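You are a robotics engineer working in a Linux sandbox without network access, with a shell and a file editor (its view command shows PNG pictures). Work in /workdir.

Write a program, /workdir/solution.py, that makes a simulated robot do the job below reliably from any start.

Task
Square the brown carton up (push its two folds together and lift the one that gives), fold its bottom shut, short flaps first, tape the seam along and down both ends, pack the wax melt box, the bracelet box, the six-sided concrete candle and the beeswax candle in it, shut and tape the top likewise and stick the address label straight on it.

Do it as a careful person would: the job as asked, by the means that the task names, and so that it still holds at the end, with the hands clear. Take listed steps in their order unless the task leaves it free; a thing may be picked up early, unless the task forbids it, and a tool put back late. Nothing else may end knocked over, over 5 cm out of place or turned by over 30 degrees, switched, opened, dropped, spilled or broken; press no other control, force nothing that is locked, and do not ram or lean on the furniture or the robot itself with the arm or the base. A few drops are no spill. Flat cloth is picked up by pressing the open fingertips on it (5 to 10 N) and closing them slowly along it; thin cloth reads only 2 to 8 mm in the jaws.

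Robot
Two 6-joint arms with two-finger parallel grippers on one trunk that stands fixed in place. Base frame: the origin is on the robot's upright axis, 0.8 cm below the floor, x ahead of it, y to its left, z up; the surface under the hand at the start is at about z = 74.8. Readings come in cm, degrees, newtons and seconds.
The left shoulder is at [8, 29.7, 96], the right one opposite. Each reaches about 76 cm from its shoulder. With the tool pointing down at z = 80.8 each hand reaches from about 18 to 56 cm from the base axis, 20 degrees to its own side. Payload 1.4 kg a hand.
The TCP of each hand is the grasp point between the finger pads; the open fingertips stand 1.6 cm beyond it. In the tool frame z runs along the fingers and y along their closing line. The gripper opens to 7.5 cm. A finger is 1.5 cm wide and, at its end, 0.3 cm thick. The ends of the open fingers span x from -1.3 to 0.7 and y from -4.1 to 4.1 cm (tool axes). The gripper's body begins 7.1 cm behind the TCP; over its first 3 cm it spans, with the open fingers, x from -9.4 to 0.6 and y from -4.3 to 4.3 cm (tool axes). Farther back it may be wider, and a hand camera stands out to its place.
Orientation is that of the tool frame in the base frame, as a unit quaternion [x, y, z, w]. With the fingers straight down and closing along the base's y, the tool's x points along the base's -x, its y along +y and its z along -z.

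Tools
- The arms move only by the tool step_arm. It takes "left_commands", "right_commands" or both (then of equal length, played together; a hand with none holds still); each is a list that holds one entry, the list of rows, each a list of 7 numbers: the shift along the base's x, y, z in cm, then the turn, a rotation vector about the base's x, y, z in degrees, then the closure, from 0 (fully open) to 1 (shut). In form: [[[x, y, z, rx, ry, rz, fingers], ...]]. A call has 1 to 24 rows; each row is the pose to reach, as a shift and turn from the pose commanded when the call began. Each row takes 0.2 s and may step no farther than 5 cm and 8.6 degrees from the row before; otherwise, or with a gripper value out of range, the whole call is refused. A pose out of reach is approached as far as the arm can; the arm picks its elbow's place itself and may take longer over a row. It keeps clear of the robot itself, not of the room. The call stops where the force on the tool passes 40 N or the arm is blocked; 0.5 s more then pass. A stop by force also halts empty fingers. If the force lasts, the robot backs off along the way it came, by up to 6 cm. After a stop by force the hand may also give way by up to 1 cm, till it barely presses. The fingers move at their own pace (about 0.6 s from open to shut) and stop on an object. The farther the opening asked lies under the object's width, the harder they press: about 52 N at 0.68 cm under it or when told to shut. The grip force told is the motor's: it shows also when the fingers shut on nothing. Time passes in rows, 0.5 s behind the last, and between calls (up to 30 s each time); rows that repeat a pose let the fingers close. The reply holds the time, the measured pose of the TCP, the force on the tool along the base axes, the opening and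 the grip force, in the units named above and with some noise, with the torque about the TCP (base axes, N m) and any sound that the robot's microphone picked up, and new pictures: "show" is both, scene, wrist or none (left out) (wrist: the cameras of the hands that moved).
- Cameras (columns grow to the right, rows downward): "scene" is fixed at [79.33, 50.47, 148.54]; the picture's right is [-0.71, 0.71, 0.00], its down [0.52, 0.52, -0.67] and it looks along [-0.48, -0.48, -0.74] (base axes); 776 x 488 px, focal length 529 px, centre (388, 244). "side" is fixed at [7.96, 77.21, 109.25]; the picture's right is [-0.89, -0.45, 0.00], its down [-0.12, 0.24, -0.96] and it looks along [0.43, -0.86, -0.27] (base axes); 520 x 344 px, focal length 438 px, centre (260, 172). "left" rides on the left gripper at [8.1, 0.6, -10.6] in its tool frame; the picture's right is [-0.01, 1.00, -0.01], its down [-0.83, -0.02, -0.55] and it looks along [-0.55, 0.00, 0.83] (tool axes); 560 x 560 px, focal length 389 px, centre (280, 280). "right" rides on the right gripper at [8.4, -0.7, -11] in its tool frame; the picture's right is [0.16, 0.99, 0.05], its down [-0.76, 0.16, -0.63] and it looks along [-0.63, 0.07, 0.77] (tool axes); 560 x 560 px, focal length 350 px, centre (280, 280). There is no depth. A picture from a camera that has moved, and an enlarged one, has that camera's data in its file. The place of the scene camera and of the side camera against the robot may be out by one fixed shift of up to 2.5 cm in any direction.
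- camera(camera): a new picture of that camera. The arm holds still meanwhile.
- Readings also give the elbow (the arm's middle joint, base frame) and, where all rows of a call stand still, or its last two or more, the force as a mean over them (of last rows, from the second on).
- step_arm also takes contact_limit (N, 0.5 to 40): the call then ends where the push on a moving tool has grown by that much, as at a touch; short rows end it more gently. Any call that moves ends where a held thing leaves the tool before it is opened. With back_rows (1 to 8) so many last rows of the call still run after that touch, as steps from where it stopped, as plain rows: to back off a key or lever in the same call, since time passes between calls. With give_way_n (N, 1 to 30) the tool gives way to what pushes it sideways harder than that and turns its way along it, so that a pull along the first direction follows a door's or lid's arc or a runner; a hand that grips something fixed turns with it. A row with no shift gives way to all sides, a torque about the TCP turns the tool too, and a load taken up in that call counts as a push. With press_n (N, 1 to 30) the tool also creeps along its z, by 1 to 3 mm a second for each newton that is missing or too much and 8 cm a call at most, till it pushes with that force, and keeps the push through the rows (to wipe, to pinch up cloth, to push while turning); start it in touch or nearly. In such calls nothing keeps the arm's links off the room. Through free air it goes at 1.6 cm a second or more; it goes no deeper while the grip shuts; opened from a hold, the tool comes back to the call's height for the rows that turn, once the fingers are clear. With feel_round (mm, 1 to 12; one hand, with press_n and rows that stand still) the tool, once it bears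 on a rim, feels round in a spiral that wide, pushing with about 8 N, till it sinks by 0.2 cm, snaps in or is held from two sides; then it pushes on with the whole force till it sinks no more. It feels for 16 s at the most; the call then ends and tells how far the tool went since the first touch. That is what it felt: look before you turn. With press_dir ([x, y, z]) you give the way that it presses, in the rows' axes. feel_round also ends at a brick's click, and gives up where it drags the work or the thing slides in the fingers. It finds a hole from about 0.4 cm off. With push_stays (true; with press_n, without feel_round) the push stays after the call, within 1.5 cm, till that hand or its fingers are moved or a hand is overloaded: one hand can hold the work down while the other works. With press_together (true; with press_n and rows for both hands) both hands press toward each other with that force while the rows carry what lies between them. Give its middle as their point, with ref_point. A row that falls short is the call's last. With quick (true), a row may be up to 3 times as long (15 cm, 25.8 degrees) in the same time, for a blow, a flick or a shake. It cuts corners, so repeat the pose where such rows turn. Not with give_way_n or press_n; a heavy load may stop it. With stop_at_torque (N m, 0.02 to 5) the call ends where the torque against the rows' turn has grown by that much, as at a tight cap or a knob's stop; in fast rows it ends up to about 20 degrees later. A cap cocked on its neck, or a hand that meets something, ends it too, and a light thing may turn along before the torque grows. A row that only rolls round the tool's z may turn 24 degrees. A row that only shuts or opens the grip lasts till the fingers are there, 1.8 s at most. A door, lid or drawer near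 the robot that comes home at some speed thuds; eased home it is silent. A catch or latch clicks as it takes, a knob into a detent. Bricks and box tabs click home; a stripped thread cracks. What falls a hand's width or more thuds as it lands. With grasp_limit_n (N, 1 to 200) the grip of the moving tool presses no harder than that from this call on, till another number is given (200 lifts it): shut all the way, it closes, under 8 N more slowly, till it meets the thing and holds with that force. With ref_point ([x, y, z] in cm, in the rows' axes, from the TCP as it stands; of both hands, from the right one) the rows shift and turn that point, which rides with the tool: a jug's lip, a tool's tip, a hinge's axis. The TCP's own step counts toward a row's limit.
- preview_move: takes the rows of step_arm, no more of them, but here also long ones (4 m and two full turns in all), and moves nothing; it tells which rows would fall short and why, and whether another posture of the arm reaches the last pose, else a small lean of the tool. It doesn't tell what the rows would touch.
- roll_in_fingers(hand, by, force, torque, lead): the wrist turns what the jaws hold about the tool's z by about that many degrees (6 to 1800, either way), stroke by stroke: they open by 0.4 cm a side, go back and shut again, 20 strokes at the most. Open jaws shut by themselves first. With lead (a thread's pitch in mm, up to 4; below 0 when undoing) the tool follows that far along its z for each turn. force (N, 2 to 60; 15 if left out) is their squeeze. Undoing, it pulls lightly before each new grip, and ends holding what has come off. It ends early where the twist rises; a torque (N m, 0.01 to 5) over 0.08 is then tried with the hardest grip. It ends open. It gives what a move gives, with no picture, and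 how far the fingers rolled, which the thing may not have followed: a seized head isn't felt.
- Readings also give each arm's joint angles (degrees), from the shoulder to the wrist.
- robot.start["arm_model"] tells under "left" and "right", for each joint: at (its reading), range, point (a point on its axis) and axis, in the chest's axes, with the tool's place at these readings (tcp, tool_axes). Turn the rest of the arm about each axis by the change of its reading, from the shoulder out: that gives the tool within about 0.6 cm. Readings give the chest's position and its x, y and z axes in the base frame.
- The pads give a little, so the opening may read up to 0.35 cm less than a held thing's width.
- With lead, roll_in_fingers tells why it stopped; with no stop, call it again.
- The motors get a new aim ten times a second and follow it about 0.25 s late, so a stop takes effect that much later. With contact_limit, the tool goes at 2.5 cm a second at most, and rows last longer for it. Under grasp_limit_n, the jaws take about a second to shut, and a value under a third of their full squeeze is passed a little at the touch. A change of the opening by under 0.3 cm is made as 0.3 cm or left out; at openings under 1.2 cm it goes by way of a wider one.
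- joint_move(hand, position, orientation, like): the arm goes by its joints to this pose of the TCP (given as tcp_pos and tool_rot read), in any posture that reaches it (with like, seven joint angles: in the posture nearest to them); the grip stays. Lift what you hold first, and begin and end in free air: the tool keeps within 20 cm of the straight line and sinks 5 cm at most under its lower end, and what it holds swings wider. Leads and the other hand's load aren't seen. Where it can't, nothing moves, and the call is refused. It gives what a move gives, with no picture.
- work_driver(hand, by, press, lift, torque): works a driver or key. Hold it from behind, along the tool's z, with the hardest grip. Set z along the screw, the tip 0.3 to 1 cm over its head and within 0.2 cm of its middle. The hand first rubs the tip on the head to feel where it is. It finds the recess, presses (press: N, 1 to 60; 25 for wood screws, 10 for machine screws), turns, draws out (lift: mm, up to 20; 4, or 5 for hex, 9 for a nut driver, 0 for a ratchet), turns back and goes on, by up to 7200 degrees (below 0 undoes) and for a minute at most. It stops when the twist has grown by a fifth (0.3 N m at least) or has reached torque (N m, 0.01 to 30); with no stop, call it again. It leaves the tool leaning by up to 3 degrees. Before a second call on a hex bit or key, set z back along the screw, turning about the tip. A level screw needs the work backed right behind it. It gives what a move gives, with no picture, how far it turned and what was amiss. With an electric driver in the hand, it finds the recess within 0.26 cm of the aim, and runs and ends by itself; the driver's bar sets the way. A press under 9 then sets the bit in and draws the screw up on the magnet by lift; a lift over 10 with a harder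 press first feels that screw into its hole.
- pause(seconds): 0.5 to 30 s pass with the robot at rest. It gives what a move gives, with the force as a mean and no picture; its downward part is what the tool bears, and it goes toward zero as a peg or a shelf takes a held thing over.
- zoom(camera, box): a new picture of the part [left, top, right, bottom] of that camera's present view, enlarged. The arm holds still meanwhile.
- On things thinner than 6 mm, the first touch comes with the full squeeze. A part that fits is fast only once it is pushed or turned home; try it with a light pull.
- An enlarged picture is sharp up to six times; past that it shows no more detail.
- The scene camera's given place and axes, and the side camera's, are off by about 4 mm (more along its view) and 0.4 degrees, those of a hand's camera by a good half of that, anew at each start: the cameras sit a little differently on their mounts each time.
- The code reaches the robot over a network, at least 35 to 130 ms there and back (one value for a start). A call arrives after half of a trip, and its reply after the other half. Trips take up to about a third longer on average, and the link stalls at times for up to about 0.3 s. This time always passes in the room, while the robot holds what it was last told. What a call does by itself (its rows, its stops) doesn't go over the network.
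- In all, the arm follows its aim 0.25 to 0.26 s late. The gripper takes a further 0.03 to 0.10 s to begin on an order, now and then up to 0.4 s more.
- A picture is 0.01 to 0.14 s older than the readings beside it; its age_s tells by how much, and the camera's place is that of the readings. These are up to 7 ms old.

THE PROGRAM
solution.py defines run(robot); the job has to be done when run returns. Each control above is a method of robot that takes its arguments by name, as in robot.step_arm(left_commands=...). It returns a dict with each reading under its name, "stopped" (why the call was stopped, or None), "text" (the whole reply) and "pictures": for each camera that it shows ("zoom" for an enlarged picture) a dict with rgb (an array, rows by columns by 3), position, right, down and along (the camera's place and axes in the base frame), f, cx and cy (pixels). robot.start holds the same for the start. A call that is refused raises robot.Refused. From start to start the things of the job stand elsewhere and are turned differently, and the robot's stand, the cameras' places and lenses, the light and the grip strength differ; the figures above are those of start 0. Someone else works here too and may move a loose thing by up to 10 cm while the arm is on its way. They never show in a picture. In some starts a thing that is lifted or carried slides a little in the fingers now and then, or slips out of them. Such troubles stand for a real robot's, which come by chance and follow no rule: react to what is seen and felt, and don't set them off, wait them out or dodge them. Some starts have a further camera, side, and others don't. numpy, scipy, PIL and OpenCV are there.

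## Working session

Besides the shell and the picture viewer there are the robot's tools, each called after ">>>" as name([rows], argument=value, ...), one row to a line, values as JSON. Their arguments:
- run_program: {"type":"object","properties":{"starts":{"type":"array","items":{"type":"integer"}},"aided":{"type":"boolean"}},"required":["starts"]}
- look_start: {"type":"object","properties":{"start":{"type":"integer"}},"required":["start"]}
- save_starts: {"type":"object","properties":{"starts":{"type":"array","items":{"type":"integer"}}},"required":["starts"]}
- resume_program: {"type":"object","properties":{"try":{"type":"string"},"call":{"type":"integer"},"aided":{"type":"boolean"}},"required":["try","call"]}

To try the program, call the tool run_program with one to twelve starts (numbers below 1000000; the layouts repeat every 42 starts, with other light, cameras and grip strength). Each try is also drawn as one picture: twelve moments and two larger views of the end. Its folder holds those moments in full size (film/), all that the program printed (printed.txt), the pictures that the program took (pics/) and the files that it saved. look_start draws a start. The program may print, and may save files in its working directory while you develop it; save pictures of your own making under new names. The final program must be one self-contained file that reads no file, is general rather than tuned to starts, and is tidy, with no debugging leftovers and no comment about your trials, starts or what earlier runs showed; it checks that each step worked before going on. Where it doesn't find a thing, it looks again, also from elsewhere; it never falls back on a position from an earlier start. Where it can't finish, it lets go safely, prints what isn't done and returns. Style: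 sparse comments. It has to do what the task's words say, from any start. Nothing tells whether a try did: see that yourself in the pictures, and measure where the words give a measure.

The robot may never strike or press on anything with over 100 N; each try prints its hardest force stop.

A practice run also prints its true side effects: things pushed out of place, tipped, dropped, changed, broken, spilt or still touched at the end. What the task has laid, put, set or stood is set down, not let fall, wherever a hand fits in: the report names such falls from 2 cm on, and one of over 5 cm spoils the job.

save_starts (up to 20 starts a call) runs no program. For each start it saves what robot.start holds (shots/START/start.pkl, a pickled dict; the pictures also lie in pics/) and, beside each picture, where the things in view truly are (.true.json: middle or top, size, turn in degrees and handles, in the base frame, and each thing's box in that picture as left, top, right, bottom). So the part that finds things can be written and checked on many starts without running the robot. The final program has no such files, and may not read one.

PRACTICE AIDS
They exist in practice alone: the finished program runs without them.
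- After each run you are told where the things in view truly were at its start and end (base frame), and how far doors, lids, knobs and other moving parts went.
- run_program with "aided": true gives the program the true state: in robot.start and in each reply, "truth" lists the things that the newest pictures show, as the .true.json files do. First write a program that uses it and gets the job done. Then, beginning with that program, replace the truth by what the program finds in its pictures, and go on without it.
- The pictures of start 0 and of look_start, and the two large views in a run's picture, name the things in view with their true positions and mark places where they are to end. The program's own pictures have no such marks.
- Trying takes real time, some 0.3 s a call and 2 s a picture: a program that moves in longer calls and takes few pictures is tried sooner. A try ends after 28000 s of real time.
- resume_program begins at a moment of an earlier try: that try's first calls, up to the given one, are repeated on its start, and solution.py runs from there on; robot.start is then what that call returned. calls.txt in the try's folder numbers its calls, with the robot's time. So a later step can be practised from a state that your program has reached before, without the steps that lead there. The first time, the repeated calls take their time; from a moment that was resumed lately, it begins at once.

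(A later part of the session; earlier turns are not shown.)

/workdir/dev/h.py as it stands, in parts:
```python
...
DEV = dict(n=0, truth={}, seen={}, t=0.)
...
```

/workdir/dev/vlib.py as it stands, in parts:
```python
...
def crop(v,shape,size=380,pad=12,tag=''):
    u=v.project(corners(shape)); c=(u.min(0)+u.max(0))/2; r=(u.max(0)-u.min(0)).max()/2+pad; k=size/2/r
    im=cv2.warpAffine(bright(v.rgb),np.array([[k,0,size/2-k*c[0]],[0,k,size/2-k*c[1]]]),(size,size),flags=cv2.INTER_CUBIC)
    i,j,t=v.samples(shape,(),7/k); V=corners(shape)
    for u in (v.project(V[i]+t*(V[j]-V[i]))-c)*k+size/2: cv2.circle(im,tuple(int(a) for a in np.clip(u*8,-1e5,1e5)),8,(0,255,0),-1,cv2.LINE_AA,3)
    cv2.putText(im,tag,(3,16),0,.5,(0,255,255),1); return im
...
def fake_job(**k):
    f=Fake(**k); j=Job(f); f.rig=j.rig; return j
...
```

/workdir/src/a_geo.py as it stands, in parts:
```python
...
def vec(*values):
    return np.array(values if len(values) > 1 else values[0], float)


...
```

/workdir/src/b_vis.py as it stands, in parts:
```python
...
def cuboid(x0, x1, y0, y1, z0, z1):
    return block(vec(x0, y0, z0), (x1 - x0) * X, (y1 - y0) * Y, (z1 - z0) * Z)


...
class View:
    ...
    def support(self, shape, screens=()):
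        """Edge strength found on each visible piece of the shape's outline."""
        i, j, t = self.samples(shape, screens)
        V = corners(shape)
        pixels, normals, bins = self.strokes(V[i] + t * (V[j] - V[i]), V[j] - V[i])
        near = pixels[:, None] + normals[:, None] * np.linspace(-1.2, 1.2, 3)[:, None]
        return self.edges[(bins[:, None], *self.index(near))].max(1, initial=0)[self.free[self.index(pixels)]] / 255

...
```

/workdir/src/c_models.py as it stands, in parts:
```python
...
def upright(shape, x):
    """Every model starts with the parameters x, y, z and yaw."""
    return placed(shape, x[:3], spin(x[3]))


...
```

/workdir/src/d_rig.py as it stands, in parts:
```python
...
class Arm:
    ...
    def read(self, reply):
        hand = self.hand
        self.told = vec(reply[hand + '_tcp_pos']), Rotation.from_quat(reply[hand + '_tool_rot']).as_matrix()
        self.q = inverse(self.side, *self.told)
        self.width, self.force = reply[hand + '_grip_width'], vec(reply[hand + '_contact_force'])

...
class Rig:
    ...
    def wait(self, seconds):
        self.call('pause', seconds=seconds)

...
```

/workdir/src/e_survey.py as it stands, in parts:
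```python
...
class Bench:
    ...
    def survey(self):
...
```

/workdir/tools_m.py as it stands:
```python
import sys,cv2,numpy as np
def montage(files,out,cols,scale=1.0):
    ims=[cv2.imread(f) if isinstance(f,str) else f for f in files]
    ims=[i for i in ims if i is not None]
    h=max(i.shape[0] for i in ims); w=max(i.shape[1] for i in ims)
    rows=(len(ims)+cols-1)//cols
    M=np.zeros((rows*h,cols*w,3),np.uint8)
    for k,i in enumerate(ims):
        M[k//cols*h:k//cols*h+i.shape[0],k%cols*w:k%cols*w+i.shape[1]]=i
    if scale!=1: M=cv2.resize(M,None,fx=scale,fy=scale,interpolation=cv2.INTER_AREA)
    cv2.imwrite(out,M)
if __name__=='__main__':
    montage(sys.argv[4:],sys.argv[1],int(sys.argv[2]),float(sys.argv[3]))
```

View /workdir/view/a.png

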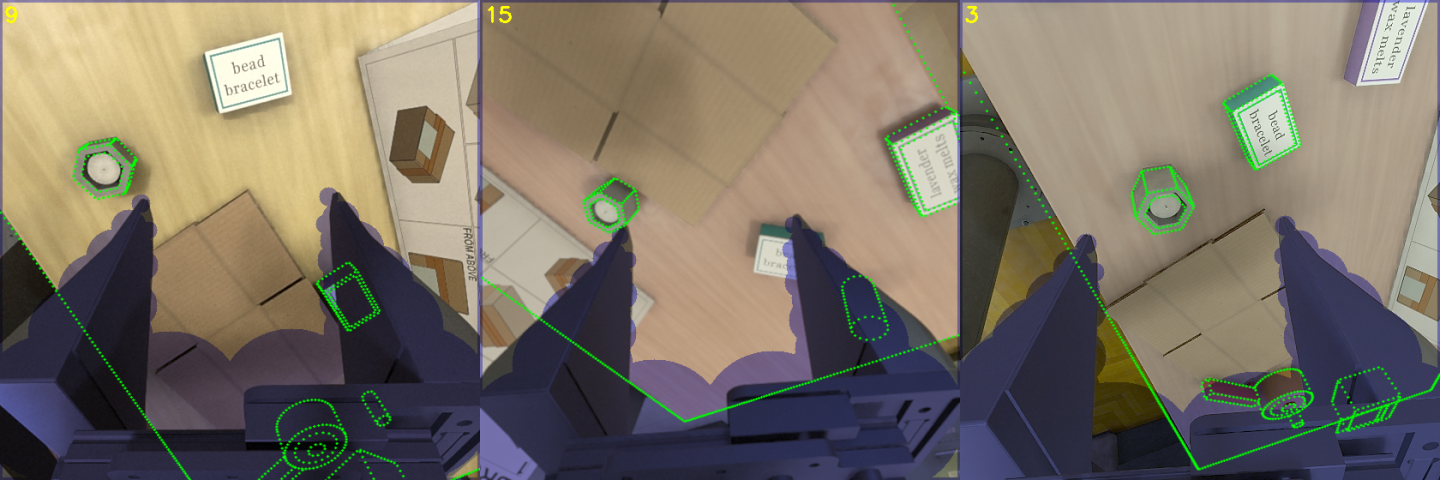

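```bash
cd /workdir && sed -n 3,5p runs/057_start15/log.txt; sed -n 3,4p runs/057_start9/log.txt; cat > /tmp/z.py <<'E'
exec(open('/workdir/dev/vlib.py').read())
def log(*a): pass
ims=[]
for s,n in ((15,'six-sided concrete candle'),(9,'wax melt box')):
    j=fake_job(d=f'/workdir/runs/057_start{s}'); j.rig.travel=lambda *a:j.rig.wait(1); j.survey(); t=DEV['truth'][n]; print(t)
    sh=upright([cuboid(-5,5,-5,5,0,.01)],vec(*t['centre'],0))
    for v in sorted(j.views,key=lambda v:-len(v.support(sh)))[:4]: ims.append(crop(v,sh,300))
montage(ims,'/workdir/view/a.png',4,1)
E
python3 /tmp/z.py
```

```text
2 6s   look<survey:758 L[39.6 15.4 96.1] F[-3  2 -1] w7.49 m6  C[51.1, 15.2, 74.1] y-73 t0 w2/178 B0,-0,0,0 T0,-,0,- 
4 10s   look<survey:758 L[34.3  0.9 95.8] F[ 7 -4  1] w7.49 m22  C[51.1, 15.2, 74.1] y-73 t0 w2/178 B0,-0,0,0 T-,-,0,0 
6 12s   look<survey:758 L[34.1  6.1 91.6] F[ 4 -2  0] w7.49 m8  C[51.1, 15.2, 74.1] y-73 t0 w2/178 B0,-0,0,0 T0,-,0,- 
2 6s   look<survey:758 L[41.1 20.7 99.7] F[-6  2 -4] w7.50 m4  C[43.0, 7.0, 74.9] y-70 t0 w2/178 B0,-,0,0 T0,-,0,0 
4 10s   look<survey:758 L[33.5  0.6 95.2] F[1 0 2] w7.50 m11  C[43.0, 7.0, 74.9] y-70 t0 w2/178 B0,-0,0,0 T0,-,0,0 
{'name': 'six-sided concrete candle', 'centre': [66.4, 19.9, 76.1], 'size': [5.0, 5.8, 4.3], 'yaw': -38.0, 'tilt': 0, 'foot_top_z': [74.0, 78.3]}
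{'name': 'wax melt box', 'centre': [62.6, 1.8, 76.1], 'size': [8.8, 5.4, 2.7], 'yaw': -70.0, 'tilt': 0, 'foot_top_z': [74.7, 77.4]}
```

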